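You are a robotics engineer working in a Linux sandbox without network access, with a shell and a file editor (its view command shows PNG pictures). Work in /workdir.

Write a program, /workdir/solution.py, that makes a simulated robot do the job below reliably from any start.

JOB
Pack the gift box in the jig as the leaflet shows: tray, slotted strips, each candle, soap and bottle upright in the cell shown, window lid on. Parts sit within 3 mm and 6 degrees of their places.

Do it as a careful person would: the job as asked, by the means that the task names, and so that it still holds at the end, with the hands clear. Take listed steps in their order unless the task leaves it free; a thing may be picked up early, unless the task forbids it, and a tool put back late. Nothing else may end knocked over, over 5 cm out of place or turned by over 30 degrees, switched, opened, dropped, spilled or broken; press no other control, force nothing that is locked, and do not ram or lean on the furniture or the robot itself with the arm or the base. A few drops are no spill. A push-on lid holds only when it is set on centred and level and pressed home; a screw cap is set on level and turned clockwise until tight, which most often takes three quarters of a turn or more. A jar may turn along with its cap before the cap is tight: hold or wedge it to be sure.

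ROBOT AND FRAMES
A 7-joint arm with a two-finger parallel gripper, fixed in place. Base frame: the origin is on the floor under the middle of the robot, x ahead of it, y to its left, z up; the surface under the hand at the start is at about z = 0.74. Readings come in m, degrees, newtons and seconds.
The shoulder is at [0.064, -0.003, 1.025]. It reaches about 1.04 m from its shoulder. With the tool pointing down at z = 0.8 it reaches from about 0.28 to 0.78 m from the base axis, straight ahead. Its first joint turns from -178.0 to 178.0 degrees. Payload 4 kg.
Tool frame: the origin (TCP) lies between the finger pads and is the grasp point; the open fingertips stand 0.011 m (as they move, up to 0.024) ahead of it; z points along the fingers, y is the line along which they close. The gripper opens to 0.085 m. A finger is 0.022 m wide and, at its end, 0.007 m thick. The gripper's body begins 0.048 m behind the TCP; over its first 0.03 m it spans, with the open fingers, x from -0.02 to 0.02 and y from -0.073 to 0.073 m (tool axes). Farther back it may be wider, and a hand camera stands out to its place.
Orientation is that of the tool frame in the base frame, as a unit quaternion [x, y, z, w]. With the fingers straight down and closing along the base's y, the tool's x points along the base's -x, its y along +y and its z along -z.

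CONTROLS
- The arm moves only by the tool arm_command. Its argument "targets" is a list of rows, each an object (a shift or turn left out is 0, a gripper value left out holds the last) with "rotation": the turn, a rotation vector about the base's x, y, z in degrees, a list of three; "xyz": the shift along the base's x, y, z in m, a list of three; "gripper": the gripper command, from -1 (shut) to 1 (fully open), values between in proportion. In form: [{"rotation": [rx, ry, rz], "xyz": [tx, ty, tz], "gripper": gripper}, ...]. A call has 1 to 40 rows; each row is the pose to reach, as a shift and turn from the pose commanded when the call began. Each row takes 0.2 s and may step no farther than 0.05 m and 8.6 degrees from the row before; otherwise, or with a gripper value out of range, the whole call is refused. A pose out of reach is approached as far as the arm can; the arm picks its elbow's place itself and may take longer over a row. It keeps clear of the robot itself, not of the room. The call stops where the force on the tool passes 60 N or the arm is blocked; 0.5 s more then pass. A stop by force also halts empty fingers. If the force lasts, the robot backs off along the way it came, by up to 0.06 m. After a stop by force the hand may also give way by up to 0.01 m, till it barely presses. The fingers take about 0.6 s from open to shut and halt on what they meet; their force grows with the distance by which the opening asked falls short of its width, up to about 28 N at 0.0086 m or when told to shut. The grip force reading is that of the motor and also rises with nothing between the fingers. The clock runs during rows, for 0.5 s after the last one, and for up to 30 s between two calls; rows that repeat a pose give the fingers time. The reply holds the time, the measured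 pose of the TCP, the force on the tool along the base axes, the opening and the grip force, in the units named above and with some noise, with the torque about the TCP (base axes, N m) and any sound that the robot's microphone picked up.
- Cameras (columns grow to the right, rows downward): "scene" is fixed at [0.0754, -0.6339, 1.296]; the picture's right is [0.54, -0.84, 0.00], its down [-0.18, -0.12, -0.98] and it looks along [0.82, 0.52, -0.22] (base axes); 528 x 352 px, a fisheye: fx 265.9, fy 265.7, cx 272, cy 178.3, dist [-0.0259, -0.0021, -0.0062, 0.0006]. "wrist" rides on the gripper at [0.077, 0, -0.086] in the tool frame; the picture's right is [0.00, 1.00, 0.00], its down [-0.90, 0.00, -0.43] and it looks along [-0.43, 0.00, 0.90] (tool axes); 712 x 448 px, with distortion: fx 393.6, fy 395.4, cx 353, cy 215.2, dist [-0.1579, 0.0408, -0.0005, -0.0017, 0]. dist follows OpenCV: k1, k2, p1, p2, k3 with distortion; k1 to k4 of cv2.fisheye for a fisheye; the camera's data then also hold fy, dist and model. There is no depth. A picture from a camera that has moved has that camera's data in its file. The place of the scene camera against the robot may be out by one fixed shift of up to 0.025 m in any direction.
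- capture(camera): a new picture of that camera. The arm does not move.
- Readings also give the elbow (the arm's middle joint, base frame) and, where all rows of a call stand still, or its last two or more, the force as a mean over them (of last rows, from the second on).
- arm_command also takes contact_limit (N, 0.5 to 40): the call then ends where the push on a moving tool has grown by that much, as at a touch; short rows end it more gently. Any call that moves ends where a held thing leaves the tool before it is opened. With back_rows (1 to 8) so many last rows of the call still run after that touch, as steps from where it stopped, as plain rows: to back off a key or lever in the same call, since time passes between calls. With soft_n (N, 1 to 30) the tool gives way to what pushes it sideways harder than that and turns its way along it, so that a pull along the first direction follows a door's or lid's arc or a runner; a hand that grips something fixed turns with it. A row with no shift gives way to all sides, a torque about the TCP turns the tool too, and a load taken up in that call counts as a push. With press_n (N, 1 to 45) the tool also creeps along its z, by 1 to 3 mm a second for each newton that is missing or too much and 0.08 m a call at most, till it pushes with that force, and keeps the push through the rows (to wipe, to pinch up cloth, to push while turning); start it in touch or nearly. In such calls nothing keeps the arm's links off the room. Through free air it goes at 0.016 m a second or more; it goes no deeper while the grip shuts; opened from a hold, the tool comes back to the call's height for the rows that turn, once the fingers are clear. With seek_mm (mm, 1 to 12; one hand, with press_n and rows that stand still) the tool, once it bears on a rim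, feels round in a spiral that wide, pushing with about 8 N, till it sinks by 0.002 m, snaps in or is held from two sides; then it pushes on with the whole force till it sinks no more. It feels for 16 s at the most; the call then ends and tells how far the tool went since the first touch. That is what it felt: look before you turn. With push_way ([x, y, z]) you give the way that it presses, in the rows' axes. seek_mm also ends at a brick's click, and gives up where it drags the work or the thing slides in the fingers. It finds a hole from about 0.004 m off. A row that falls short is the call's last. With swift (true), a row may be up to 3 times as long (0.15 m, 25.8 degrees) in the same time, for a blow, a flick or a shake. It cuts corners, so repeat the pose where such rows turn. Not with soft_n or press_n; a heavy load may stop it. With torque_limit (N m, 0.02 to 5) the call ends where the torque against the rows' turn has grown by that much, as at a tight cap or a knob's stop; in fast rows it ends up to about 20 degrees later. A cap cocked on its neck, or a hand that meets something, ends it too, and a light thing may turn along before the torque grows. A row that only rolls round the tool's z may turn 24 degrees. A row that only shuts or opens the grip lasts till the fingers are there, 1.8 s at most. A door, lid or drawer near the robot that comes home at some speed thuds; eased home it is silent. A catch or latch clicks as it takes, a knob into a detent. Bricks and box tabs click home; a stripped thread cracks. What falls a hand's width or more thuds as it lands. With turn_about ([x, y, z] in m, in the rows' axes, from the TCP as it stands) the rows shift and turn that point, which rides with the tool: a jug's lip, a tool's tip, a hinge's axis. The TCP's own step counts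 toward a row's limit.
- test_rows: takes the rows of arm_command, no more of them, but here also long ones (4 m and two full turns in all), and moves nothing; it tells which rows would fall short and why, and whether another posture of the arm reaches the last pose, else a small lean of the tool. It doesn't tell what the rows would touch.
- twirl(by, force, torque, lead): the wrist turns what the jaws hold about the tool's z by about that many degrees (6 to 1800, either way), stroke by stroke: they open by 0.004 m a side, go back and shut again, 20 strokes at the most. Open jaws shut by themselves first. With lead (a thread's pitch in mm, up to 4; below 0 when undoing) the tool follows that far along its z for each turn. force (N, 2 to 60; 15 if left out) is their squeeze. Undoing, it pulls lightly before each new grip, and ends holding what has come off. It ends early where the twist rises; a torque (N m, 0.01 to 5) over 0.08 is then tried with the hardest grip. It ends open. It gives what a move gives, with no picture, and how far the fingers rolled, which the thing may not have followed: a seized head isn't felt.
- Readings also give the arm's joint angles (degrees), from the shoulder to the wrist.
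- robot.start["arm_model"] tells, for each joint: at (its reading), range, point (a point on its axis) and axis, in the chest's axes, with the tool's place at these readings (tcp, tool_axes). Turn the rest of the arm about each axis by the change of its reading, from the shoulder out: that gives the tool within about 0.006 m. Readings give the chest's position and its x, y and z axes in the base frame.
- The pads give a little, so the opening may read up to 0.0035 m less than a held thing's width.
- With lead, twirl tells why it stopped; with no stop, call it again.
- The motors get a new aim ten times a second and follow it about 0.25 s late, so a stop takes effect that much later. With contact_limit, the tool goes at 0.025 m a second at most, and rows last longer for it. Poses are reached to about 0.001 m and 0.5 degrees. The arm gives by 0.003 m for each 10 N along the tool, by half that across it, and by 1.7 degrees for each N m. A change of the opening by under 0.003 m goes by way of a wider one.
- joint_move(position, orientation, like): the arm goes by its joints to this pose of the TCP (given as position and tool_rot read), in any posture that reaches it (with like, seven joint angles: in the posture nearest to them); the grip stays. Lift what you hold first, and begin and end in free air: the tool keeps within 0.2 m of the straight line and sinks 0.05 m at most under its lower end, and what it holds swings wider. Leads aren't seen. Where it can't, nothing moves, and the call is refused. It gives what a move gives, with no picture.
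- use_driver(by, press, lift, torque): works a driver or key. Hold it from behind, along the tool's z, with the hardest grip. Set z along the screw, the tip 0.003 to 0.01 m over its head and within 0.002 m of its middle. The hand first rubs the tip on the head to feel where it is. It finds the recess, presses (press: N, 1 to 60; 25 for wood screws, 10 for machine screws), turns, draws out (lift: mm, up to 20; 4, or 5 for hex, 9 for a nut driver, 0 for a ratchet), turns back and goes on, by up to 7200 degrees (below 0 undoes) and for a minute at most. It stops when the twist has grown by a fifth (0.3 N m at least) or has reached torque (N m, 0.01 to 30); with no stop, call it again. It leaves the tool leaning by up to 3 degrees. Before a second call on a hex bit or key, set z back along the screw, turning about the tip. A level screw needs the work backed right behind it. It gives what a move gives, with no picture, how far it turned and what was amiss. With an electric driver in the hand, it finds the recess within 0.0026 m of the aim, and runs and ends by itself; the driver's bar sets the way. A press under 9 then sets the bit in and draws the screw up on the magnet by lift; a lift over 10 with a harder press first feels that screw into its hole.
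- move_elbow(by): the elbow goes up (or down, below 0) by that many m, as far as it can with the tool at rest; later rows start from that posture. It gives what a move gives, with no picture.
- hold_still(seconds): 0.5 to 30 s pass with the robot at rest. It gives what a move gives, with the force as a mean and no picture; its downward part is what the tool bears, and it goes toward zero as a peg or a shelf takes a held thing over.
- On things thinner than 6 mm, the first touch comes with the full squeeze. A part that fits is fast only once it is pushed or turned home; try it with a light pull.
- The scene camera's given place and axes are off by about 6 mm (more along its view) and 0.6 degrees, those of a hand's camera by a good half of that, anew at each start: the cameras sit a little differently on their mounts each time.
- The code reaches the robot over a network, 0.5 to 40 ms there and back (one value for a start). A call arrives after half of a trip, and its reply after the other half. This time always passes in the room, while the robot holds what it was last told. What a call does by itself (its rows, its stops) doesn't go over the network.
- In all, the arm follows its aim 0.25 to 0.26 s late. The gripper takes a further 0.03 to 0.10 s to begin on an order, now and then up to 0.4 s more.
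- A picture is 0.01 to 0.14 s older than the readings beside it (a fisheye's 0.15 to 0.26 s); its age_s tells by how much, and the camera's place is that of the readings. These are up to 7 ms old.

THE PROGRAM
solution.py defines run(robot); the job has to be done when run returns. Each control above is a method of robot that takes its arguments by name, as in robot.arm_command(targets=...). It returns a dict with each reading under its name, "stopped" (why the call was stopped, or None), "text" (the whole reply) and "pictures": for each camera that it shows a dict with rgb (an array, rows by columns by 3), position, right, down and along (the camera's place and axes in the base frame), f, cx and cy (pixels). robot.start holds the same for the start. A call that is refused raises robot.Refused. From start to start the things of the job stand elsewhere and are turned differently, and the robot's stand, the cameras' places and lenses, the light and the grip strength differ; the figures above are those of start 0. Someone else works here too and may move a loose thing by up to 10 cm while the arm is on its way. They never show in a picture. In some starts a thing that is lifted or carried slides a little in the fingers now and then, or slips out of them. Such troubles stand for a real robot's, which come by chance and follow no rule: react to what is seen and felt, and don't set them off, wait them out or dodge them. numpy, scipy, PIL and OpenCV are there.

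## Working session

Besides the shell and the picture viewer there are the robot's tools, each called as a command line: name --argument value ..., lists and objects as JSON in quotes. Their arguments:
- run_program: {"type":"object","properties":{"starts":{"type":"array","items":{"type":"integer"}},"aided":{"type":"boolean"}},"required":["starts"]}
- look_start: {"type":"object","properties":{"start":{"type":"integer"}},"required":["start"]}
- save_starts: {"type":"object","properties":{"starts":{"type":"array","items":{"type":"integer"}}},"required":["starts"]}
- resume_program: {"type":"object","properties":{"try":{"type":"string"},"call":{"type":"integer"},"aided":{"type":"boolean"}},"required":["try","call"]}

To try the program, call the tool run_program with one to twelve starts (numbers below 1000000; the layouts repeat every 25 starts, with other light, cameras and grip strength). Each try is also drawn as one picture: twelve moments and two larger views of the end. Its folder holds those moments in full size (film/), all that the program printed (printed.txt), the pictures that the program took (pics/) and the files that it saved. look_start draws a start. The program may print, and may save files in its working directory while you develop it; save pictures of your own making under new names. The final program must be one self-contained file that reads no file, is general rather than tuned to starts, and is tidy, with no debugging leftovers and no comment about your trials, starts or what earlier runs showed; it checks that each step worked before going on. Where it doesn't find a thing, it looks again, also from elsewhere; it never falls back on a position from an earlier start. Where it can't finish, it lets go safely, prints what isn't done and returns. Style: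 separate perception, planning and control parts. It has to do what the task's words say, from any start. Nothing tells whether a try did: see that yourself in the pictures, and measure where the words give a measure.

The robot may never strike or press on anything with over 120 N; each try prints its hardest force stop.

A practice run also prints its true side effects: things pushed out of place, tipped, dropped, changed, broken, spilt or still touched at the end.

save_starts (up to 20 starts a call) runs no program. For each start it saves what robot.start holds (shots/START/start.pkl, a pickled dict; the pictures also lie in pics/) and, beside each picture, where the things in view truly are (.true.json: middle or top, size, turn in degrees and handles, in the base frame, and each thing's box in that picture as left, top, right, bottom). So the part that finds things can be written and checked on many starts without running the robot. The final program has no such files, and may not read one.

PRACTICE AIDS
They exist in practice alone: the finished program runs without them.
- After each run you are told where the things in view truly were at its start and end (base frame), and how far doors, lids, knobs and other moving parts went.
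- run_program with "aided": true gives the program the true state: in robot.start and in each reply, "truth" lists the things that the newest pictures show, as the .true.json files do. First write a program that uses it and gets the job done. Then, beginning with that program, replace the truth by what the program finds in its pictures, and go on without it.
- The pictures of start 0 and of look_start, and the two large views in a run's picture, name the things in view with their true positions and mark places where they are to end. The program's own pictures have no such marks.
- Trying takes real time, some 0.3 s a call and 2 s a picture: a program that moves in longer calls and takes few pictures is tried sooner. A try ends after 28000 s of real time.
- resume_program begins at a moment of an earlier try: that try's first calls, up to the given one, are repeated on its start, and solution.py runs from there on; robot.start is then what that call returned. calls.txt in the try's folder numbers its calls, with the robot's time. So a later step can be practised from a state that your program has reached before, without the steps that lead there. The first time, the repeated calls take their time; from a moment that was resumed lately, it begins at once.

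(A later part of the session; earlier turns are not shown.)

```bash
cd /workdir && cat src/26_tumbled.py src/27_parts.py
```

```text
# ======================================================================================
# Perception: parts that have fallen, in any pose
# ======================================================================================

SEARCH_RADIUS = 0.17
WIRE_FRAME = {
    "tray": [box(TRAY_HALF, 0, TRAY_STEP), box(RIM_OUTER, TRAY_STEP, TRAY_HEIGHT), box(RIM_INNER, TRAY_FLOOR, TRAY_HEIGHT)],
    "lid": [box(LID_HALF, 0, LID_HEIGHT), box(LID_HALF - LID_FRAME, LID_HEIGHT, LID_HEIGHT)],
    "jig": [box(JIG_HALF, -JIG_THICKNESS, 0), box(BLOCK_OUTER, 0, BLOCK_HEIGHT)],
    **{kind: [box((length / 2, STRIP_THICKNESS / 2), 0, STRIP_HEIGHT)] for kind, length in STRIP_LENGTH.items()},
}


def unexplained(picture, known):
    """A picture in which the straight edges of known things are blanked out."""
    blanked = copy(picture)
    blanked.free = picture.free.copy()
    for part in known:
        for corners in WIRE_FRAME.get(part.kind, []):
            for axis, corner in product(range(3), product(*corners.T)):
                points = np.tile(corner, (9, 1))
                points[:, axis] = np.linspace(*corners[:, axis], 9)
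                pixels = np.clip(picture.project(place(part.pose, points)), -3000, 3000)
                cv2.polylines(blanked.free, [np.round(pixels).astype(np.int32)], False, 0, 4)
    return blanked


def straight_edges(picture):
    """For each straight edge beside something brown, the rays to its two ends."""
    detector = cv2.createLineSegmentDetector()
    images = np.clip((picture.logs.mean(axis=2) - 2.4) * 80, 0, 255), picture.colour("brown") * 255
    found = [detector.detect(image.astype(np.uint8))[0] for image in images]
    ends = np.concatenate([np.zeros((0, 2, 2))] + [lines.reshape(-1, 2, 2) for lines in found if lines is not None])
    ends = ends[norm(ends[:, 1] - ends[:, 0]) > 24]
    if not len(ends):
        return np.zeros((0, 2, 3))
    beside = ends.mean(axis=1)[:, None] + (unit(ends[:, 1] - ends[:, 0])[:, ::-1] * (1, -1))[:, None] * [[-2], [2]]
    shown = picture.shows(ends[:, :1] + (ends[:, 1:] - ends[:, :1]) * np.linspace(0, 1, 9)[:, None]).mean(axis=1)
    ends = ends[(picture.read(picture.colour("brown"), beside).max(axis=1) > 0.5) & (shown > 0.3)]
    return picture.rays(ends).reshape(-1, 2, 3) if len(ends) else np.zeros((0, 2, 3))


def contrast(pictures, starts, ends):
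    """From 0 to 1, how clearly lines in space show as edges in the pictures."""
    points = starts[:, None] + (ends - starts)[:, None] * np.linspace(0.05, 0.95, 8)[:, None]
    total = 0
    for picture in pictures:
        pixels = picture.project(points)
        step = 1.5 * (unit(pixels[:, -1] - pixels[:, 0])[:, ::-1] * (1, -1))[:, None]
        fall = norm(picture.read(picture.logs, pixels + step) - picture.read(picture.logs, pixels - step))
        total = total + np.where(picture.shows(pixels), np.minimum(fall / 0.25, 1), 0.3).mean(axis=1)
    return total / len(pictures)


def stereo_lines(pictures):
    """The two ends of each straight edge that pairs up between pictures."""
    lines = []
    for (first, rays), (second, others) in permutations([(picture, straight_edges(picture)) for picture in pictures], 2):
        planes = unit(np.cross(others[:, 0], others[:, 1]))
        slant = np.einsum("aek,bk->abe", rays, planes)
        depth = (planes @ (second.eye - first.eye))[:, None] / np.where(np.abs(slant) < 0.05, np.nan, slant)
        ends = first.eye + depth[..., None] * rays[:, None]
        middle = unit(ends.mean(axis=2) - second.eye)
        overlap = np.sum(middle * unit(others.sum(axis=1)), axis=2) > np.sum(others[:, 0] * others[:, 1], axis=1)
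        lines.append(ends[overlap & np.all(np.abs(ends[..., 2] - TABLE_HEIGHT - 0.07) < 0.072, axis=2)])
    lines = np.concatenate(lines)
    return lines[contrast(pictures, lines[:, 0], lines[:, 1]) > 0.45] if len(lines) else lines


def loose_strip_outline(kind):
    half = np.array([STRIP_LENGTH[kind], STRIP_THICKNESS]) / 2
    places, low, high = SLOTS[kind]

    def outline(eye):
        edges, face = silhouette([box(half, 0, STRIP_HEIGHT)], eye, "any", 5 * MM), np.sign(eye[1]) * half[1]
        if abs(eye[1]) > 0.25 * norm(eye):
            for x, side in product(places, (-1, 1)):
                edge = x + side * SLOT_WIDTH / 2
                edges.append(line((edge, face, low), (edge, face, high), -side * X, "bright", 3 * MM))
        return edges
    return outline


def depth_in(obstacles, points):
    """How deep each point lies in the obstacles; below 0 if it is clear of them."""
    return -np.min([distances(solid, points) for solid in obstacles], axis=0)


def strip_guesses(pictures, centre, obstacles):
    """Poses in which both long edges of a strip would lie on edges in the pictures."""
    lines = stereo_lines(pictures)
    lines = lines[(depth_in(obstacles, lines.mean(axis=1)) < 0.5 * MM) & (norm(lines.mean(axis=1) - centre) < SEARCH_RADIUS)]
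    if not len(lines):
        return []
    along = unit(lines[:, 1] - lines[:, 0])
    side = unit(np.cross(along, Z))
    rolls = np.radians(np.arange(0, 360, 5))[:, None]
    ups = np.cos(rolls) * side[:, None] + np.sin(rolls) * np.cross(along, side)[:, None]
    opposite = lines[:, None] + STRIP_HEIGHT * ups[:, :, None]
    score = np.array([contrast(pictures, *opposite[:, k].swapaxes(0, 1)) for k in range(len(rolls))]).T
    face = lines.mean(axis=1)[:, None, None] + STRIP_HEIGHT * ups[:, :, None] * [[0.15], [0.5], [0.85]]
    score += contrast(pictures, lines[:, 0], lines[:, 1])[:, None] + 0.5 * evidence(pictures, "brown", face.reshape(len(lines), -1, 3), strict=False).reshape(face.shape[:3]).mean(axis=2)
    score[depth_in(obstacles, face).max(axis=2) > 0.5 * MM] = 0
    guesses = []
    for index, roll in zip(*np.unravel_index(np.argsort(-score, axis=None)[:4000], score.shape)):
        pose = pointing(lines[index].mean(axis=0), ups[index, roll], along[index])
        rails = place(pose, [0 * Z, STRIP_HEIGHT * Z, 0.03 * X + STRIP_HEIGHT * Z / 2])
        if len(guesses) < 60 and not any(np.all(np.abs(local(other, rails) - STRIP_HEIGHT * Z / 2) < (0.09, 3.5 * MM, 0.021)) for other in guesses):
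            guesses.append(pose)
    return guesses


def slot_contrast(strip, pictures):
    """How clearly a strip's face is broken where its slots would be."""
    places, low, high = SLOTS[strip.kind]
    points = np.array([[(x + side, 0, z) for side in np.arange(-4, 5) * MM] for x in places for z in np.linspace(low, high, 9)[2:-2]])
    contrasts = [0.1]
    for picture in pictures:
        eye, pixels = local(strip.pose, picture.eye), picture.project(place(strip.pose, points))
        if abs(eye[1]) > 0.2 * norm(eye):
            values = picture.read(picture.logs, pixels)
            ridge = np.minimum(norm(values - values[:, :1]), norm(values - values[:, -1:])).max(axis=1)
            contrasts.extend(np.minimum(ridge, 0.5)[picture.shows(pixels).all(axis=1)])
    return np.mean(contrasts)


def merit(fit):
    return fit.count * (2 - 1 / max(fit.support, 0.1))


def squared_up(strip):
    """A strip that is seen nearly on edge or nearly flat is so, since nothing holds it askew."""
    on_edge = pointing(strip.top, np.cross(strip.pose[:3, 0], np.cross(Z, strip.pose[:3, 0])), strip.pose[:3, 0])
    roll = bearing(on_edge[:3, [2, 1]].T @ strip.pose[:3, 2])
    if abs(roll) < 12:
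        return swung(strip.pose, strip.top, strip.pose[:3, 0] * roll)
    return swung(strip.pose, strip.middle, strip.pose[:3, 0] * wrap(roll - 90, 180)) if abs(abs(roll) - 90) < 5 else strip.pose


def find_strip(kind, pictures, centre, known, fixtures):
    """The pose of a strip that lies in any way near a centre, and is not one of the known parts, or None."""
    obstacles = fixtures + [solid for part in known if part.kind in BODY for solid in solids(part)]
    whole, pictures = pictures, [unexplained(picture, known) for picture in pictures]
    outline, body = loose_strip_outline(kind), part_skin(kind) * (1, 0, 1)
    slides = np.arange(-0.09, 0.091, 0.0025)
    guesses = [pose @ flip for pose in strip_guesses(pictures, centre, obstacles) for flip in (frame(), upturn(kind))]
    ranked = [rank for pose in guesses if tilt(pose) < 140
              for rank in rank_edges([pose], np.outer(slides, pose[:3, 0]), outline, pictures, 1.5 * MM)]
    fits = []
    for _, pose in sorted(ranked, key=lambda rank: -rank[0])[:30]:
        fit = fit_edges(pose, outline, pictures, 3 * MM, slack(6, 3, 3, 6, 2, 2))
        points = place(fit.pose, body)
        depth = depth_in(obstacles, points)
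        twin = any(np.mean(depth_in(solids(part), points) > -4 * MM) > 0.7 for part in known if part.kind in STRIP_LENGTH)
        if fit.support > 0.55 and fit.count > 40 and np.median(depth) < 2 * MM and depth.max() > -6 * MM and not twin:
            fits.append(fit)
    if not fits:
        return None
    best = max(fits, key=merit).pose
    both = [Part(kind, best @ flip) for flip in (frame(), upturn(kind))]
    pose = squared_up(max(both, key=lambda strip: slot_contrast(strip, whole) * (0.4 if tilt(strip.pose) > 135 else 1)))
    sunk = np.quantile(depth_in(obstacles, place(pose, part_skin(kind))), 0.9)
    return raised(pose, np.clip(sunk, 0, 4 * MM)) if tilt(pose) > 45 else pose


def corner_guesses(pictures, half, height):
    """Poses in which a corner of a box's top would lie on two edges in the pictures, the likeliest first."""
    lines = stereo_lines(pictures)
    lengths = norm(lines[:, 1] - lines[:, 0])
    lines = lines[np.argsort(-lengths)[:min(700, np.sum(lengths > 0.04))]]
    middles, ways = lines.mean(axis=1), unit(lines[:, 1] - lines[:, 0])
    first, second = np.nonzero(np.abs(ways @ ways.T) < 0.1)
    gap, up = middles[second] - middles[first], np.cross(ways[first], ways[second])
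    x, y = (ways[index] * np.sum(sense * gap * ways[index], axis=1, keepdims=True) for index, sense in ((first, -1), (second, 1)))
    centres = middles[first] - x + unit(x) * half[0] + unit(y) * half[1]
    keep = (np.abs(np.sum(gap * up, axis=1)) < 6 * MM) & (np.abs(up[:, 2]) > 0.5) & (norm(x) < 2 * half[0]) & (norm(y) < 2 * half[1])
    centres, x, y, up = centres[keep], unit(x[keep]), unit(y[keep]), (up * np.sign(up[:, 2:]))[keep]
    if not len(centres):
        return []
    corners = [centres + a * half[0] * x + b * half[1] * y for a, b in ((1, 1), (1, -1), (-1, -1), (-1, 1), (1, 1))]
    score = sum(contrast(pictures, start, end) for start, end in zip(corners, corners[1:]))
    guesses = []
    for index in np.argsort(-score):
        pose = pointing(centres[index] - unit(up[index]) * height, up[index], x[index])
        if len(guesses) < 12 and all(apart(pose, other)[0] > 6 * MM for other in guesses):
            guesses.append(pose)
    return guesses


def find_tumbled_box(kind, pictures, centre, known):
    """The pose of the tray or the lid, which may rest askew on other things, or None."""
    find, refine, half = (find_tray, refine_tray, RIM_OUTER) if kind == "tray" else (find_lid, refine_lid, LID_HALF)
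    blanked = [unexplained(picture, known) for picture in pictures]
    fits = [refine(guess, pictures, 6 * MM) for guess in corner_guesses(blanked, half, HEIGHT[kind])]
    fit = best_fit([fit for fit in fits + [find(pictures, centre, SEARCH_RADIUS)] if fit], support=0.45, count=120)
    return None if fit is None else fit.pose


def directions(count):
    """Unit vectors spread evenly over the sphere, from up to down."""
    height = 1 - (2 * np.arange(count) + 1) / count
    angle = np.arange(count) * np.pi * (3 - np.sqrt(5))
    return np.column_stack([np.sqrt(1 - height ** 2) * np.cos(angle), np.sqrt(1 - height ** 2) * np.sin(angle), height])


def colour_blobs(kind, pictures, centre, known):
    """Points near a centre where all pictures show a good's colour that no known good accounts for."""
    grid = np.stack([ground_grid(centre, SEARCH_RADIUS, TABLE_HEIGHT + z, 5 * MM) for z in np.arange(0.015, 0.11, 5 * MM)])
    stack = []
    for picture in pictures:
        match = picture.colour(GOOD_COLOUR[kind]) * picture.free
        for other in known:
            if other.kind == kind:
                pixels = np.clip(picture.project(place(other.pose, part_skin(kind))), -3000, 3000)
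                cv2.fillConvexPoly(match, cv2.convexHull(pixels.astype(np.int32)), 0)
        match, pixels = cv2.GaussianBlur(match, (0, 0), 0.011 * picture.focal[0] / norm(centre - picture.eye)), picture.project(grid)
        stack.append(np.where(picture.shows(pixels), picture.read(match, pixels), np.nan))
    seen = np.isfinite(stack).sum(axis=0)
    score = np.nanprod(stack, axis=0) ** (1 / np.maximum(seen, 1)) * (seen > 1) * (seen / len(pictures)) ** 0.5
    for _ in range(3):
        at = np.unravel_index(score.argmax(), score.shape)
        if score[at] < (0.1 if kind == "bottle" else 0.2):
            return
        yield grid[at]
        score[norm(grid - grid[at]) < 0.03] = 0


def find_tumbled_good(kind, pictures, centre, known):
    """The pose of a good that rests in any way near a centre, and is not one of the known parts, or None."""
    outline, ticks = good_outline(kind), np.arange(-12, 13, 4) * MM
    mark = BOTTLE_SHOULDER if kind == "bottle" else GOOD_HEIGHT[kind] / 2
    axes = [Z, *directions(160)[:140 if kind == "bottle" else 84]]
    fits = []
    for spot in colour_blobs(kind, pictures, centre, known):
        covers = [part for part in known if part.kind in BODY and norm(part.middle - spot) < 0.15]
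        poses = [pointing(spot - mark * axis, axis) for axis in axes]
        for guess in scan_edges(poses, np.array(list(product(ticks, repeat=3))), outline, pictures, 3 * MM)[:6]:
            rough = fit_edges(guess, outline, pictures, 5 * MM, slack(5, 5, 5, 10, 10, 0.01))
            fit = refine_good(kind, rough.pose, pictures, covers=covers)
            if tilt(fit.pose) < 14:
                erect = frame(place(fit.pose, 0.04 * Z) - 0.04 * Z)
                erect = refine_good(kind, erect, pictures, slack(5, 5, 4, 0.1, 0.1, 0.01), covers)
                fits.append(erect._replace(count=1.12 * erect.count))
            fits.append(fit)
    fits = [fit for fit in fits if all(norm(Part(kind, fit.pose).middle - part.middle) > 0.028 for part in known if part.kind in GOOD_HEIGHT)]
    fit = best_fit(fits, support=0.45, count=35)
    return None if fit is None else with_top_up(Part(kind, fit.pose), pictures).pose


# ======================================================================================
# Perception: keeping track of a part
# ======================================================================================

def outline_of(kind):
    if kind in STRIP_LENGTH:
        return strip_outline(kind)
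    return good_outline(kind) if kind in GOOD_HEIGHT else {"tray": tray_outline, "lid": lid_outline}[kind]


def in_shadow(outline):
    """In the hand's shadow, cardboard loses its colour."""
    return lambda eye: [edge._replace(look="any") if edge.look == "brown" else edge for edge in outline(eye)]


def refit(part, pictures):
    """The pose of a part that rests near where it was last seen, or None if it is not there."""
    if part.kind in GOOD_HEIGHT:
        fits = [refine_good(part.kind, part.pose, pictures, slack(5, 5, 1 if tilt(part.pose) < 50 else 5, 2, 2, 0.01))]
        if tilt(part.pose) < 5:
            upright = refine_good(part.kind, level(part.pose), pictures, slack(5, 5, 0.3, 0.1, 0.1, 0.01))
            fits = [upright._replace(count=1.25 * upright.count)] + fits
        fit = best_fit(fits, count=20)
    elif part.kind in STRIP_LENGTH:
        outline, room = strip_outline(part.kind, PAD_THICKNESS - STRIP_FOOT), slack(5, 4, 0.5, 2, 0.3, 2)
        fit = best_fit([fit_edges(part.pose, outline, pictures, 4 * MM, room)])
        fit = fit or best_fit([fit_edges(part.pose, in_shadow(outline), pictures, 2.5 * MM, room)])
    else:
        fit = best_fit([(refine_tray if part.kind == "tray" else refine_lid)(part.pose, pictures, 5 * MM)], support=0.45)
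    return None if fit is None else fit.pose


def uncovered(outline, pose, covers):
    """An outline less what other parts hide of it."""
    def visible(eye):
        edges = outline(eye)
        for cover in covers:
            for corners in BODY[cover.kind]:
                into = inverse(cover.pose) @ pose
                edges = [some(edge, ~crosses(corners, place(into, eye), place(into, edge.points))) for edge in edges]
        return edges
    return visible


def refit_rim(tray, pictures, strips, goods):
    """The pose of the tray in the jig, judged by its rim and the tops of the strips in it, or None."""
    tops = []
    for strip in strips:
        for edge in rectangle((STRIP_LENGTH[strip.kind] / 2, STRIP_THICKNESS / 2), STRIP_HEIGHT, "bright", spacing=12 * MM)[2:]:
            tops.append(Edges(place(strip.seat, edge.points), *(way @ strip.seat[:3, :3].T for way in edge[1:3]), edge.look))
    outline = uncovered(lambda eye: tray_rim(eye) + tops, tray, goods)
    fit = best_fit([fit_edges(tray, outline, pictures, reach, slack(4, 4, 0.1, 0.1, 0.1, 1)) for reach in (2 * MM, 5 * MM)], support=0.5)
    return None if fit is None else fit.pose


def refit_in_cell(part, pictures):
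    """The pose of a good that stands upright in its cell, of which only the top shows, or None."""
    fits = []
    for outline in top_outlines(part.kind):
        guess, = scan_edges([part.pose], lattice(7.5 * MM, 1.5 * MM), outline, pictures)
        fits.append(fit_edges(guess, outline, pictures, 2 * MM, slack(3, 3, 0.3, 0.1, 0.1, 0.01)))
    fit = best_fit(fits, support=0.6, count=12)
    return None if fit is None else fit.pose


def refit_seated_lid(goal, pictures):
    """The pose of the lid if it shows level and at the height of its goal, or None."""
    fit = best_fit([fit_edges(goal, lid_outline, pictures, 4 * MM, slack(3, 3, 1, 0.3, 0.3, 1))], support=0.45)
    return None if fit is None else fit.pose


def refit_held(part, picture):
    """The pose of a part between the pads: as it was taken, unless it has clearly slid."""
    outline, tool = in_shadow(outline_of(part.kind)), picture.tool
    across = np.abs(part.pose[:3, :3].T @ tool[:3, 1]) > 0.7
    loose = slack(*np.where(across, 0.3, 4), 0.2, 0.2, 0.5)
    tight = np.minimum(loose, slack(4, 4, 0.3, 0.2, 0.2, 0.5))
    slides = lattice(12 * MM, 2 * MM) @ tool[:3, [0, 2, 1]].T
    if part.kind in GOOD_HEIGHT:
        loose[5], tight = 0.01, slack(0.3, 0.3, 0.3, 0.2, 0.2, 0.01)
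    elif part.kind in STRIP_LENGTH:
        loose = tight = slack(4, 1, 0.3, 0.02, 0.2, 0.02)
        slides = np.outer(np.arange(-14, 15) * MM, part.pose[:3, 0])
    guesses = scan_edges([part.pose], slides, outline, [picture], MM)
    taken = max((fit_edges(part.pose, outline, [picture], reach, tight) for reach in (1.5 * MM, 5 * MM)), key=lambda fit: fit.count)
    slid = best_fit([fit_edges(guess, outline, [picture], 2 * MM, loose) for guess in guesses[:3]], count=1.3 * taken.count + 3)
    return slid.pose if slid else taken.pose if taken.support > 0.4 else part.pose


def find_part(part, pictures, centre, known, fixtures):
    """The pose of a part that may lie in any way near a centre, or None."""
    if part.kind in GOOD_HEIGHT:
        return find_tumbled_good(part.kind, pictures, centre, known)
    if part.kind in STRIP_LENGTH:
        return find_strip(part.kind, pictures, centre, known, fixtures)
    return find_tumbled_box(part.kind, pictures, centre, known)
```

```bash
cd /workdir && cat src/30_planning.py
```

```text
# ======================================================================================
# Planning: what the arm reaches, and the room that the hand and the things take up
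# ======================================================================================

SHOULDER = np.array([0.06, 0.0, 1.025])
UPPER_ARM, FOREARM, WRIST_TO_TCP = 0.4208, 0.3143, 0.3095
LENS, SIGHT = np.array([0.0768, 0.0, -0.0857]), unit(np.array([-0.25, 0.0, 0.99]))
WIDE_OPEN, FINGER_HALF = 0.085, 11 * MM
HOVER, CRUISE_HEIGHT = 0.075, TABLE_HEIGHT + 0.085

# A box, or the cylinder within it, given by two corners in the frame `pose`.
Solid = namedtuple("Solid", "pose corners round", defaults=[False])


def hand_axes(heading, pitch=0.0):
    """Fingers down and camera toward `heading`; a pitch below 0 leans the fingertips that way too."""
    return turn(Z * heading) @ turn(Y * pitch) @ turn(X * 180)


def raised(pose, height):
    return shifted(pose, Z * height)


def posture(tool):
    """The joint angles for a pose of the tool with the elbow up, and the distance from shoulder to wrist."""
    wrist = place(tool, -WRIST_TO_TCP * Z) - SHOULDER
    span = norm(wrist)
    elbow = np.arccos(np.clip((span ** 2 - UPPER_ARM ** 2 - FOREARM ** 2) / (2 * UPPER_ARM * FOREARM), -1, 1))
    lift = angle_between(wrist, Z) - bearing((UPPER_ARM + FOREARM * np.cos(elbow), FOREARM * np.sin(elbow)))
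    hand = (turn(Z * bearing(wrist)) @ turn(Y * (lift + np.degrees(elbow)))).T @ tool[:3, :3]
    wrist_joints = -bearing(hand[:, 2]), angle_between(hand[:, 2], Z), bearing(hand[2])
    return np.array([bearing(wrist), lift, 0.0, np.degrees(elbow), *wrist_joints]), span


def reachable(tool, strict=True):
    """Plans are strict, so that there is room left for corrections. The upper arm keeps leaning forward,
    since the arm may wind itself up when that passes through the upright."""
    joints, span = posture(tool)
    spare = 1.0 if strict else 0.0
    return (0.27 + 0.02 * spare < span < 0.728 - 0.012 * spare and joints[1] > 10 * spare and abs(joints[4]) < 110 - 20 * spare
            and 12 + 8 * spare < joints[5] < 114 - 5 * spare and abs(joints[6]) < 170 - 12 * spare)


def walls(inner, outer, height):
    ends = [np.array([(inner[0], -outer[1], 0), (outer[0], outer[1], height)]),
            np.array([(-outer[0], inner[1], 0), (outer[0], outer[1], height)])]
    return ends + [corners * (-1, -1, 1) for corners in ends]


BODY = {
    "tray": walls(RIM_INNER, TRAY_HALF, TRAY_HEIGHT) + [box(TRAY_HALF, 0, TRAY_FLOOR)],
    "lid": [box(LID_HALF, 0, LID_HEIGHT), box(BOW_HALF, LID_HEIGHT, LID_HEIGHT + BOW_HEIGHT)],
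    "bottle": [box([GOOD_RADIUS] * 2, 0, CAP_FOOT - 4 * MM), box([CAP_RADIUS] * 2, 0, HEIGHT["bottle"])],
    **{kind: [box([GOOD_RADIUS] * 2, 0, HEIGHT[kind])] for kind in ("candle", "soap")},
    **{kind: [box((length / 2, STRIP_THICKNESS / 2), 0, STRIP_HEIGHT)] for kind, length in STRIP_LENGTH.items()},
}


def solids(part):
    return [Solid(part.pose, corners, part.kind in GOOD_HEIGHT) for corners in BODY[part.kind]]


def furniture(bench, jig, pad, plan):
    """The bench with the wall at its left end, the jig, the pad and the leaflet, as far as they are known."""
    shapes = [(frame(), box((2, 2), 0, TABLE_HEIGHT)), (bench, np.array([(-1.5, -1, -1), (-0.58, 1, 1)])),
              (jig, box(JIG_HALF, -JIG_THICKNESS, 0)), (pad, np.column_stack([PAD_CORNERS, (-PAD_THICKNESS, 0)])),
              (plan, np.array([(*-PLAN_CENTRE, -0.1), (*(LEAFLET_SIZE - PLAN_CENTRE), 0.005)]))]
    shapes += [(jig, np.array([middle - run * BLOCK_HALF_LENGTH, middle + run * BLOCK_HALF_LENGTH - out * BLOCK_WIDTH + Z * BLOCK_HEIGHT]))
               for middle, out, run in BLOCKS]
    return [Solid(pose, corners) for pose, corners in shapes if pose is not None]


def room_above(jig):
    return Solid(jig, box(JIG_HALF + 0.01, -JIG_THICKNESS, 0.2))


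def distances(solid, points):
    half = np.abs(solid.corners[1] - solid.corners[0]) / 2
    own = np.abs(local(solid.pose, points) - solid.corners.mean(axis=0))
    over = np.stack([norm(own[..., :2]), own[..., 2]], axis=-1) - half[1:] if solid.round else own - half
    return norm(np.maximum(over, 0)) + np.minimum(over.max(axis=-1), 0)


def skin(corners, spacing):
    """Points all over the faces of a box."""
    ticks = [np.linspace(a, b, int(abs(b - a) / spacing) + 2) for a, b in corners.T]
    points = np.array(list(product(*ticks)))
    return points[np.any((points == corners[0]) | (points == corners[1]), axis=1)]


@lru_cache
def part_skin(kind):
    points = np.concatenate([skin(corners, 0.015) for corners in BODY[kind]])
    if kind in GOOD_HEIGHT:
        points[:, :2] *= GOOD_RADIUS / np.maximum(norm(points[:, :2]), GOOD_RADIUS)[:, None]
    return points


@lru_cache
def hand_skin(opening):
    sections = [piece[:4] + share * (piece[4:] - piece[:4]) for piece in finger_pieces(opening) for share in np.linspace(0, 1, 6)]
    finger = np.unique(np.concatenate([skin(section[[0, 3]], 0.012) for section in sections]), axis=0)
    body = [skin(np.array(corners), 0.025) for corners in (
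        [(-0.020, -0.045, -0.078), (0.020, 0.045, -0.048)],
        [(-0.072, -0.045, -0.125), (0.107, 0.045, -0.072)],
        [(-0.048, -0.048, -0.350), (0.082, 0.048, -0.125)])]
    return np.concatenate([finger, finger * (1, -1, 1)] + body)


@lru_cache
def closing_skin(width, opening):
    """The shut hand, and the room that its pads sweep as it shuts."""
    pads = [(x, side * between / 2, fingertip(between) - back) for between in np.arange(width, opening, 3 * MM)
            for x, side, back in product((-FINGER_HALF, 0, FINGER_HALF), (-1, 1), (0.006, 0.016, 0.026))]
    return np.concatenate([hand_skin(width), pads])


def clearance(points, obstacles, enough):
    """The least distance from points to obstacles, or `enough` if it is more."""
    low, high = points.min(axis=0), points.max(axis=0)
    least = enough
    for solid in obstacles:
        if distances(solid, (low + high) / 2) < norm(high - low) / 2 + least:
            least = min(least, distances(solid, points).min())
    return least


# ======================================================================================
# Planning: paths and viewpoints
# ======================================================================================

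ROW_SHIFT, ROW_TURN = 0.045, 7.8


def eased(rows):
    """Shares of the way for a move that takes so many rows at full speed, with a soft start and end."""
    count = int(rows) + 1
    while True:
        speeds = np.minimum(1, np.minimum(np.arange(count) + 1, count - np.arange(count)) / 2.5)
        if speeds.sum() >= rows:
            return np.cumsum(speeds) / speeds.sum()
        count += 1


def straight(start, goal):
    shift, swing = apart(start, goal)
    return [blend(start, goal, share) for share in eased(max(shift / ROW_SHIFT, swing / ROW_TURN))]


def polar(tool):
    """Bearing and distance from the arm's first axis, height, heading against the bearing, pitch and roll."""
    offset = tool[:3, 3] - SHOULDER
    heading, pitch, roll = Rotation.from_matrix(tool[:3, :3] @ turn(X * 180)).as_euler("ZYX", degrees=True)
    return np.array([bearing(offset), norm(offset[:2]), tool[2, 3], wrap(heading - bearing(offset)), pitch, roll])


def from_polar(values):
    azimuth, radius, height, spin, pitch, roll = values
    position = SHOULDER * (1, 1, 0) + turn(Z * azimuth) @ (radius, 0, height)
    return frame(position, hand_axes(azimuth + spin, pitch) @ turn(X * roll))


def arc(start, goal):
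    """A path round the arm's first axis, on which the wrist never winds past its stop."""
    first, change = polar(start), polar(goal) - polar(start)
    probes = [from_polar(first + share * change) for share in np.linspace(0, 1, 9)]
    rows = 8 * np.max([np.divide(apart(a, b), (ROW_SHIFT, ROW_TURN)) for a, b in zip(probes, probes[1:])])
    return [from_polar(first + share * change) for share in eased(rows)]


def route(start, goal, points, obstacles):
    """A path up, over and down for a hand whose surface, with its load, is `points`."""
    def aloft(tool, height):
        return raised(tool, max(0.0, height - place(tool, points)[:, 2].min()))

    def drawn_in(tool, radius, slant):
        values = polar(tool)
        return from_polar([values[0], min(values[1], radius), *values[2:4], *values[4:] * slant])

    ways = product((9, 0.62, 0.55, 0.48), (0, 0.02, 0.05, 0.12, -0.025, -0.05), (1, 0))
    for radius, extra, slant in sorted(ways, key=lambda way: max(way[1], -10 * way[1]) - min(way[0], 0.7) - 0.3 * way[2]):
        first, last = aloft(start, CRUISE_HEIGHT + extra), aloft(goal, CRUISE_HEIGHT + extra)
        stops = [first, drawn_in(first, radius, slant), drawn_in(last, radius, slant), last]
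        over = [pose for a, b in zip(stops, stops[1:]) if not np.allclose(a, b, atol=1e-4) for pose in arc(a, b)]
        room = min(0.008, *(0.8 * clearance(place(end, points), obstacles, 1.0) for end in (first, last)))
        if room > 0.003 and all(reachable(pose, strict=False) for pose in over + ([first] if first[2, 3] > start[2, 3] else [])) and \
                all(clearance(place(pose, points), obstacles, room) >= room for pose in over):
            up, down = (straight(a, b) if abs(a[2, 3] - b[2, 3]) > 0.1 * MM else [] for a, b in ((start, first), (last, goal)))
            return up + over + down
    raise OutOfReach("there is no free path")


def viewpoint(target, distance, obstacles, spin=0.0, pitch=-20.0, lean=0.0):
    """A pose from which the camera sees `target`; `lean` tips its gaze away from the robot."""
    azimuth, points = bearing(target - SHOULDER), hand_skin(WIDE_OPEN)
    for share, extra in product((1, 0.6, 0), sorted(range(-40, 41, 5), key=abs)):
        axes = turn(Z * azimuth) @ turn(Y * -(lean + extra)) @ hand_axes(share * spin, pitch)
        tool = frame(target - axes @ (LENS + SIGHT * distance), axes)
        if reachable(tool) and clearance(place(tool, points), obstacles, 0.02) >= 0.02:
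            return tool
    raise OutOfReach("there is no place to look from")


# ======================================================================================
# Planning: grasps
# ======================================================================================

# The tool's pose in the part's frame, the width between the pads when they hold it, the openings
# for taking it and for letting it go, and how much this grip is disliked. The fingers go
# `deeper` if there is room, and as they close they may `lift` the part into another pose.
Grip = namedtuple("Grip", "tool width approach release cost deeper lift", defaults=[0.0, np.eye(4)])
# A grip with its cost where it is used, the likeness of the part that it refers to, and where it is to go.
Choice = namedtuple("Choice", "cost grip pose goal", defaults=[np.inf, None, None, None])
DIP_ANGLE = {"long": 6.0, "short": 10.0}
OVERHANG = 68 * MM  # of a wall or strip beyond the fingers, so that its end is in the picture
RUN_IN, LEDGE_OVERHANG = 28 * MM, 14 * MM


def pinch(point, heading, pitch, depth, width):
    """The tool aimed at a point on top of a part, with the lowest corner of its fingers `depth` below it."""
    axes, angle = hand_axes(heading, pitch), np.radians(pitch)
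    ahead = (depth - FINGER_HALF * abs(np.sin(angle))) / np.cos(angle)
    return frame(point + axes[:, 2] * (ahead - fingertip(width)), axes)


def backed(tool, distance):
    """The tool drawn back from a grip, as steeply as the plane of its pads allows."""
    return shifted(tool, distance * unit(Z - tool[:3, 1] * tool[2, 1]))


def hovering(tool):
    return raised(backed(tool, RUN_IN), HOVER - RUN_IN)


def grips(kind):
    """The grips with which a part can be put into its place."""
    top = Z * HEIGHT[kind]
    if kind == "tray":
        middle, width = (RIM_OUTER + RIM_INNER) / 2, RIM_OUTER - RIM_INNER
        spots = [((RIM_OUTER[0] - OVERHANG, side * middle[1], 0), 0, width[1], 0.0) for side in (-1, 1)]
        spots += [((side * middle[0], RIM_OUTER[1] - OVERHANG, 0), 90, width[0], 1.5) for side in (-1, 1)]
        spots += [((CELL / 2, side * middle[1], 0), 0, width[1], 2.5) for side in (-1, 1)]
        return [Grip(pinch(top + spot, heading, pitch, 18 * MM, w), w, 0.022, 0.016, cost + abs(pitch) / 15)
                for spot, heading, w, cost in spots for pitch in range(-30, 31, 10)]
    if kind in STRIP_LENGTH:
        spot = top + X * (STRIP_LENGTH[kind] / 2 - OVERHANG)
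        return ([Grip(pinch(spot, 0, pitch, depth * MM, STRIP_THICKNESS), STRIP_THICKNESS, opening * MM, 0.014, cost + abs(pitch) / 10)
                 for depth, opening, cost in ((21, 18, 0), (17, 14, 1), (14, 13, 2.5)) for pitch in range(-30, 21, 5)]
                + [edge_grip(spot[0], pitch, sense * lift) for pitch, sense, lift in product((0, -10, -20, 10), (-1, 1), (18, 25, 35))])
    if kind == "lid":
        return [bow_grip(0, pitch, 0.045) for pitch in range(-30, 31, 10)]
    width = 2 * (CAP_RADIUS if kind == "bottle" else GOOD_RADIUS)
    depth = min(15 * MM, HEIGHT[kind] + TRAY_FLOOR - TRAY_HEIGHT - 2 * MM)
    return [Grip(pinch(top, 0, pitch, depth, width), width, width + 0.018, width + 0.008, abs(pitch + 3) / 15)
            for pitch in (0, -10, 10, -20, 20, -30, 30, -45, 45)]


def bow_grip(skew, pitch, opening):
    width = 2 * BOW_HALF[1]
    tool = pinch(Z * (LID_HEIGHT + BOW_HEIGHT), skew, pitch, BOW_HEIGHT - 2 * MM, width)
    return Grip(tool, width, opening, opening, abs(skew) / 10 + abs(pitch) / 15)


def edge_grip(x, pitch, lift):
    """A pinch of a strip's top edge, which the lower finger may first raise by an angle like the page of a book."""
    angle = np.radians(lift)
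    opening = max(0.016, 0.012 + 2 * STRIP_HEIGHT * abs(np.sin(angle)))
    return Grip(pinch(np.array([x, 0, STRIP_HEIGHT]), 0, pitch, 12 * MM, STRIP_THICKNESS), STRIP_THICKNESS, opening, 0.014,
                3 + abs(x) / 0.05 + abs(pitch) / 10 + (lift / 15) ** 2,
                lift=frame(axes=turn(X * lift)) @ frame(Z * STRIP_HEIGHT * (np.cos(angle) - 1)))


def width_grip(x, heading, pitch, margin):
    """A grip across a strip that lies flat."""
    face = frame((x, STRIP_THICKNESS / 2, STRIP_HEIGHT / 2), np.column_stack([X, -Z, Y]))
    return Grip(face @ pinch(0 * Z, heading, pitch, 1.0 * MM, STRIP_HEIGHT), STRIP_HEIGHT, STRIP_HEIGHT + margin, STRIP_HEIGHT + 0.01,
                abs(x) / 0.05 + abs(pitch) / 5 + 0.012 / margin, deeper=7 * MM)


def side_grip(kind, height, slant, margin):
    """A grip across a good at some height, with the fingers slanted against its axis; 0 is from its top."""
    width = 2 * (CAP_RADIUS if kind == "bottle" and height > CAP_FOOT else GOOD_RADIUS)
    tool = frame(Z * height, turn(Y * slant)) @ pinch(0 * Z, 0, 0, 9 * MM, width)
    return Grip(tool, width, width + margin, width + 0.012, abs(height - 0.026) / 0.02 + 0.018 / margin)


def makeshift_grips(kind):
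    """Further grips, which are only good for moving a part to where it can be taken properly."""
    if kind == "lid":
        return [bow_grip(skew, pitch, 0.045 + abs(skew) * 0.8 * MM) for skew in range(-50, 51, 10) for pitch in range(-55, 1, 5)]
    if kind in STRIP_LENGTH:
        spots = (0, -CELL, CELL)
        return ([edge_grip(*way) for way in product(spots, (0, -20, 20), (0, -18, 18, -25, 25, -35, 35))]
                + [width_grip(*way) for way in product(spots, (0, 180), (0, -15, 15), (0.014, 0.007))])
    if kind in GOOD_HEIGHT:
        heights = (0.012, 0.024, 0.052) if kind == "bottle" else (0.012, 0.026, 0.042)
        return [side_grip(kind, *way) for way in product(heights, (-150, -125, -95, -70, -50, -25, 25, 50, 70, 95, 125, 150), (0.018, 0.008))]
    return []


def ledge(yaw, reach, height):
    """The pose of a strip that lies flat on an edge of a box, with its top edge jutting out."""
    return flat(Z * height, yaw) @ frame((reach + LEDGE_OVERHANG - STRIP_HEIGHT, 0, STRIP_THICKNESS / 2), np.column_stack([Y, Z, X]))


def resting_places(kind, pad, tray, lid):
    """Poses in which a part may be put down for a while: on the pad, and for a flat strip on the tray or the lid."""
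    if kind in STRIP_LENGTH:
        return ([pad @ frame(Y * (index * STRIP_PITCH + side * 9 * MM)) for index in range(-2, 3) for side in (-1, 1)]
                + [tray @ ledge(yaw, RIM_OUTER[0], TRAY_HEIGHT) for yaw in (0, 180)]
                + [lid @ ledge(90 * side, LID_HALF[side % 2], LID_HEIGHT) for side in range(4)])
    if kind == "lid":
        return [pad @ flat(Y * y, yaw) for y in (-0.02, 0.03, 0.08) for yaw in range(0, 180, 15)]
    spots = [(0.09, -1.5 * STRIP_PITCH, 0), (0.02, -0.5 * STRIP_PITCH, 0)]
    lying = frame((-HEIGHT[kind] / 2, 0, GOOD_RADIUS), turn(Y * 90))
    return [pad @ frame(spot) for spot in spots] + [pad @ flat(spots[1], yaw) @ lying for yaw in range(0, 360, 60)]


def lies_flat(part):
    return part.kind in STRIP_LENGTH and abs(part.pose[2, 1]) > 0.9


def likenesses(part):
    """The poses in which a part looks the same as it does now."""
    return [part.pose @ flat((0, 0, 0), yaw) for yaw in range(0, 360, 15 if part.kind in GOOD_HEIGHT else 180)]


def nearest_likeness(part, pose):
    return min(likenesses(part), key=lambda likeness: apart(likeness, pose)[1])


def easiest(part, tool_in_part, width, opening, obstacles, near, strict=True, dip=0.0):
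    """Of a part's likenesses, the one for which the hand is best placed: (cost, pose), or (inf, None).

    Nothing else may get between the fingers, and the arm must be able to tip the part's front end down by `dip`.
    """
    points, options = hand_skin(opening), []
    for pose in likenesses(part):
        tool = pose @ tool_in_part
        if tool[2, 2] > -0.25:
            continue
        tipped = raised(swung(tool, tool[:3, 3], pose[:3, 1] * dip), 0.055)
        if all(reachable(stage, strict) for stage in (tool, hovering(tool), tipped)):
            spin, slant = polar(tool)[3], 180 - tilt(tool)
            options.append((abs(spin - polar(near)[3]) / 200 * min(1 + (slant / 35) ** 4, 5) + (spin / 150) ** 4 + (slant / 50) ** 4, pose))
    best = np.inf, None
    for cost, pose in sorted(options, key=lambda option: option[0]):
        if cost < best[0]:
            tool = pose @ tool_in_part
            room = min(clearance(place(backed(tool, share * RUN_IN), points), obstacles, 6 * MM) for share in (0, 0.5, 1))
            cost += (6 - room / MM) ** 2 / 8
            if room > 0.3 * MM and cost < best[0] and clearance(place(tool, closing_skin(width, opening)), obstacles, MM) > -0.7 * MM:
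                best = cost, pose
    return best


def takings(part, choices, obstacles, near):
    """Those of some grips that suit a part where it is, the best first."""
    options = [(easiest(part, grip.lift @ grip.tool, grip.width, grip.approach, obstacles, near), grip) for grip in choices]
    return sorted((Choice(cost + grip.cost, grip, pose) for (cost, pose), grip in options if pose is not None), key=lambda choice: choice.cost)


def best_move(kind, options, goals, obstacles, dip=0.0):
    """The best of some takings for bringing a part to one of some goals, each given with its own cost."""
    best = Choice()
    for extra, goal in sorted(goals, key=lambda item: item[0]):
        for option in options:
            if extra + option.cost < best.cost:
                grip = option.grip
                leaving, _ = easiest(Part(kind, goal), grip.tool, grip.width, grip.release, obstacles, option.pose @ grip.tool, dip=dip)
                if extra + option.cost + leaving < best.cost:
                    best = Choice(extra + option.cost + leaving, grip, option.pose, goal)
    return best


def choose_grip(part, goal, obstacles, near):
    """The proper grip that best suits a part both where it is and at its goal."""
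    return best_move(part.kind, takings(part, grips(part.kind), obstacles, near), [(0, goal)], obstacles, DIP_ANGLE.get(part.kind, 0.0))


def choose_detour(part, goal, places, obstacles, near):
    """A move to one of some places from which a part can go on to its goal, at once or after one more move."""
    def move(start, stops):
        return best_move(part.kind, takings(start, grips(part.kind) + makeshift_grips(part.kind), obstacles, near), stops, obstacles)

    stops = [(choose_grip(Part(part.kind, pose), goal, obstacles, near).cost + tilt(pose) / 15, pose) for pose in places]
    choice = move(part, stops)
    if choice.grip is None:
        choice = move(part, [(move(Part(part.kind, pose), stops).cost, pose) for cost, pose in stops if cost == np.inf])
    return choice


def poke(point, headings, obstacles, near, stroke=0 * X):
    """The shut fingers with their tips at a point, with room to come down to it and to go on by a stroke, or None."""
    tools = [pinch(point, heading, pitch, 0.0, 0.0) for heading, pitch in product(headings, (0, -20, 20, -35))]
    for tool in sorted(tools, key=lambda tool: abs(polar(tool)[3] - polar(near)[3]) - 5 * tilt(tool)):
        stages = [raised(tool, HOVER), raised(tool, 0.02), tool, shifted(tool, stroke / 2), shifted(tool, stroke)]
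        if all(reachable(stage) and clearance(place(stage, hand_skin(0.0)), obstacles, MM) > 0.3 * MM for stage in stages):
            return tool
    return None


def choose_shove(part, obstacles, near, haven):
    """Where the shut fingers start, and the stroke with which they push a part to more room, rather toward a haven."""
    body = place(part.pose, part_skin(part.kind))
    low, high = body[:, 2].min(), body[:, 2].max()
    beside = [solid for solid in obstacles if place(solid.pose, solid.corners)[:, 2].max() > low + 3 * MM]
    options = []
    for heading, length in product(range(0, 360, 30), (0.035, 0.015)):
        way = turn(Z * heading) @ X
        crowding = np.clip(1 + depth_in(beside, body + way * length) / 0.025, 0, 2).mean()
        options.append((crowding + 4 * (norm(part.middle + way * length - haven) - norm(part.middle - haven)) - 8 * length, heading, length))
    for _, heading, length in sorted(options):
        if lies_flat(part):
            stroke = turn(Z * heading) @ X * length
            tool = poke(part.middle + Z * STRIP_THICKNESS, range(0, 360, 30), obstacles, near, stroke)
            if tool is not None and depth_in(beside, body + stroke).max() < max(depth_in(beside, body).max(), 0) + 0.5 * MM:
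                return tool, stroke
            continue
        for height, aside in product((low + 2 * MM, (low + high) / 2, max(high - 8 * MM, low + 2 * MM)), (0, -0.05, 0.05)):
            lane = flat((*part.middle[:2], height), heading) @ frame(Y * aside)
            ahead = [x for x, y, z in local(lane, body) if abs(y) < 9 * MM and z > -MM]
            if ahead:
                gap = 0.013 + (high - height) / 5
                stroke = lane[:3, 0] * (gap - 0.007 + length)
                tool = poke(place(lane, X * (min(ahead) - gap)), (heading - 90, heading + 90), obstacles, near, stroke)
                if tool is not None:
                    return tool, stroke
    raise Trouble(f"there is no way to grasp or to shift the {part.name}")


def free_places(kind, places, obstacles):
    return [pose for pose in places if clearance(place(raised(pose, 6 * MM), part_skin(kind)), obstacles, 1.0) > 4 * MM]
```

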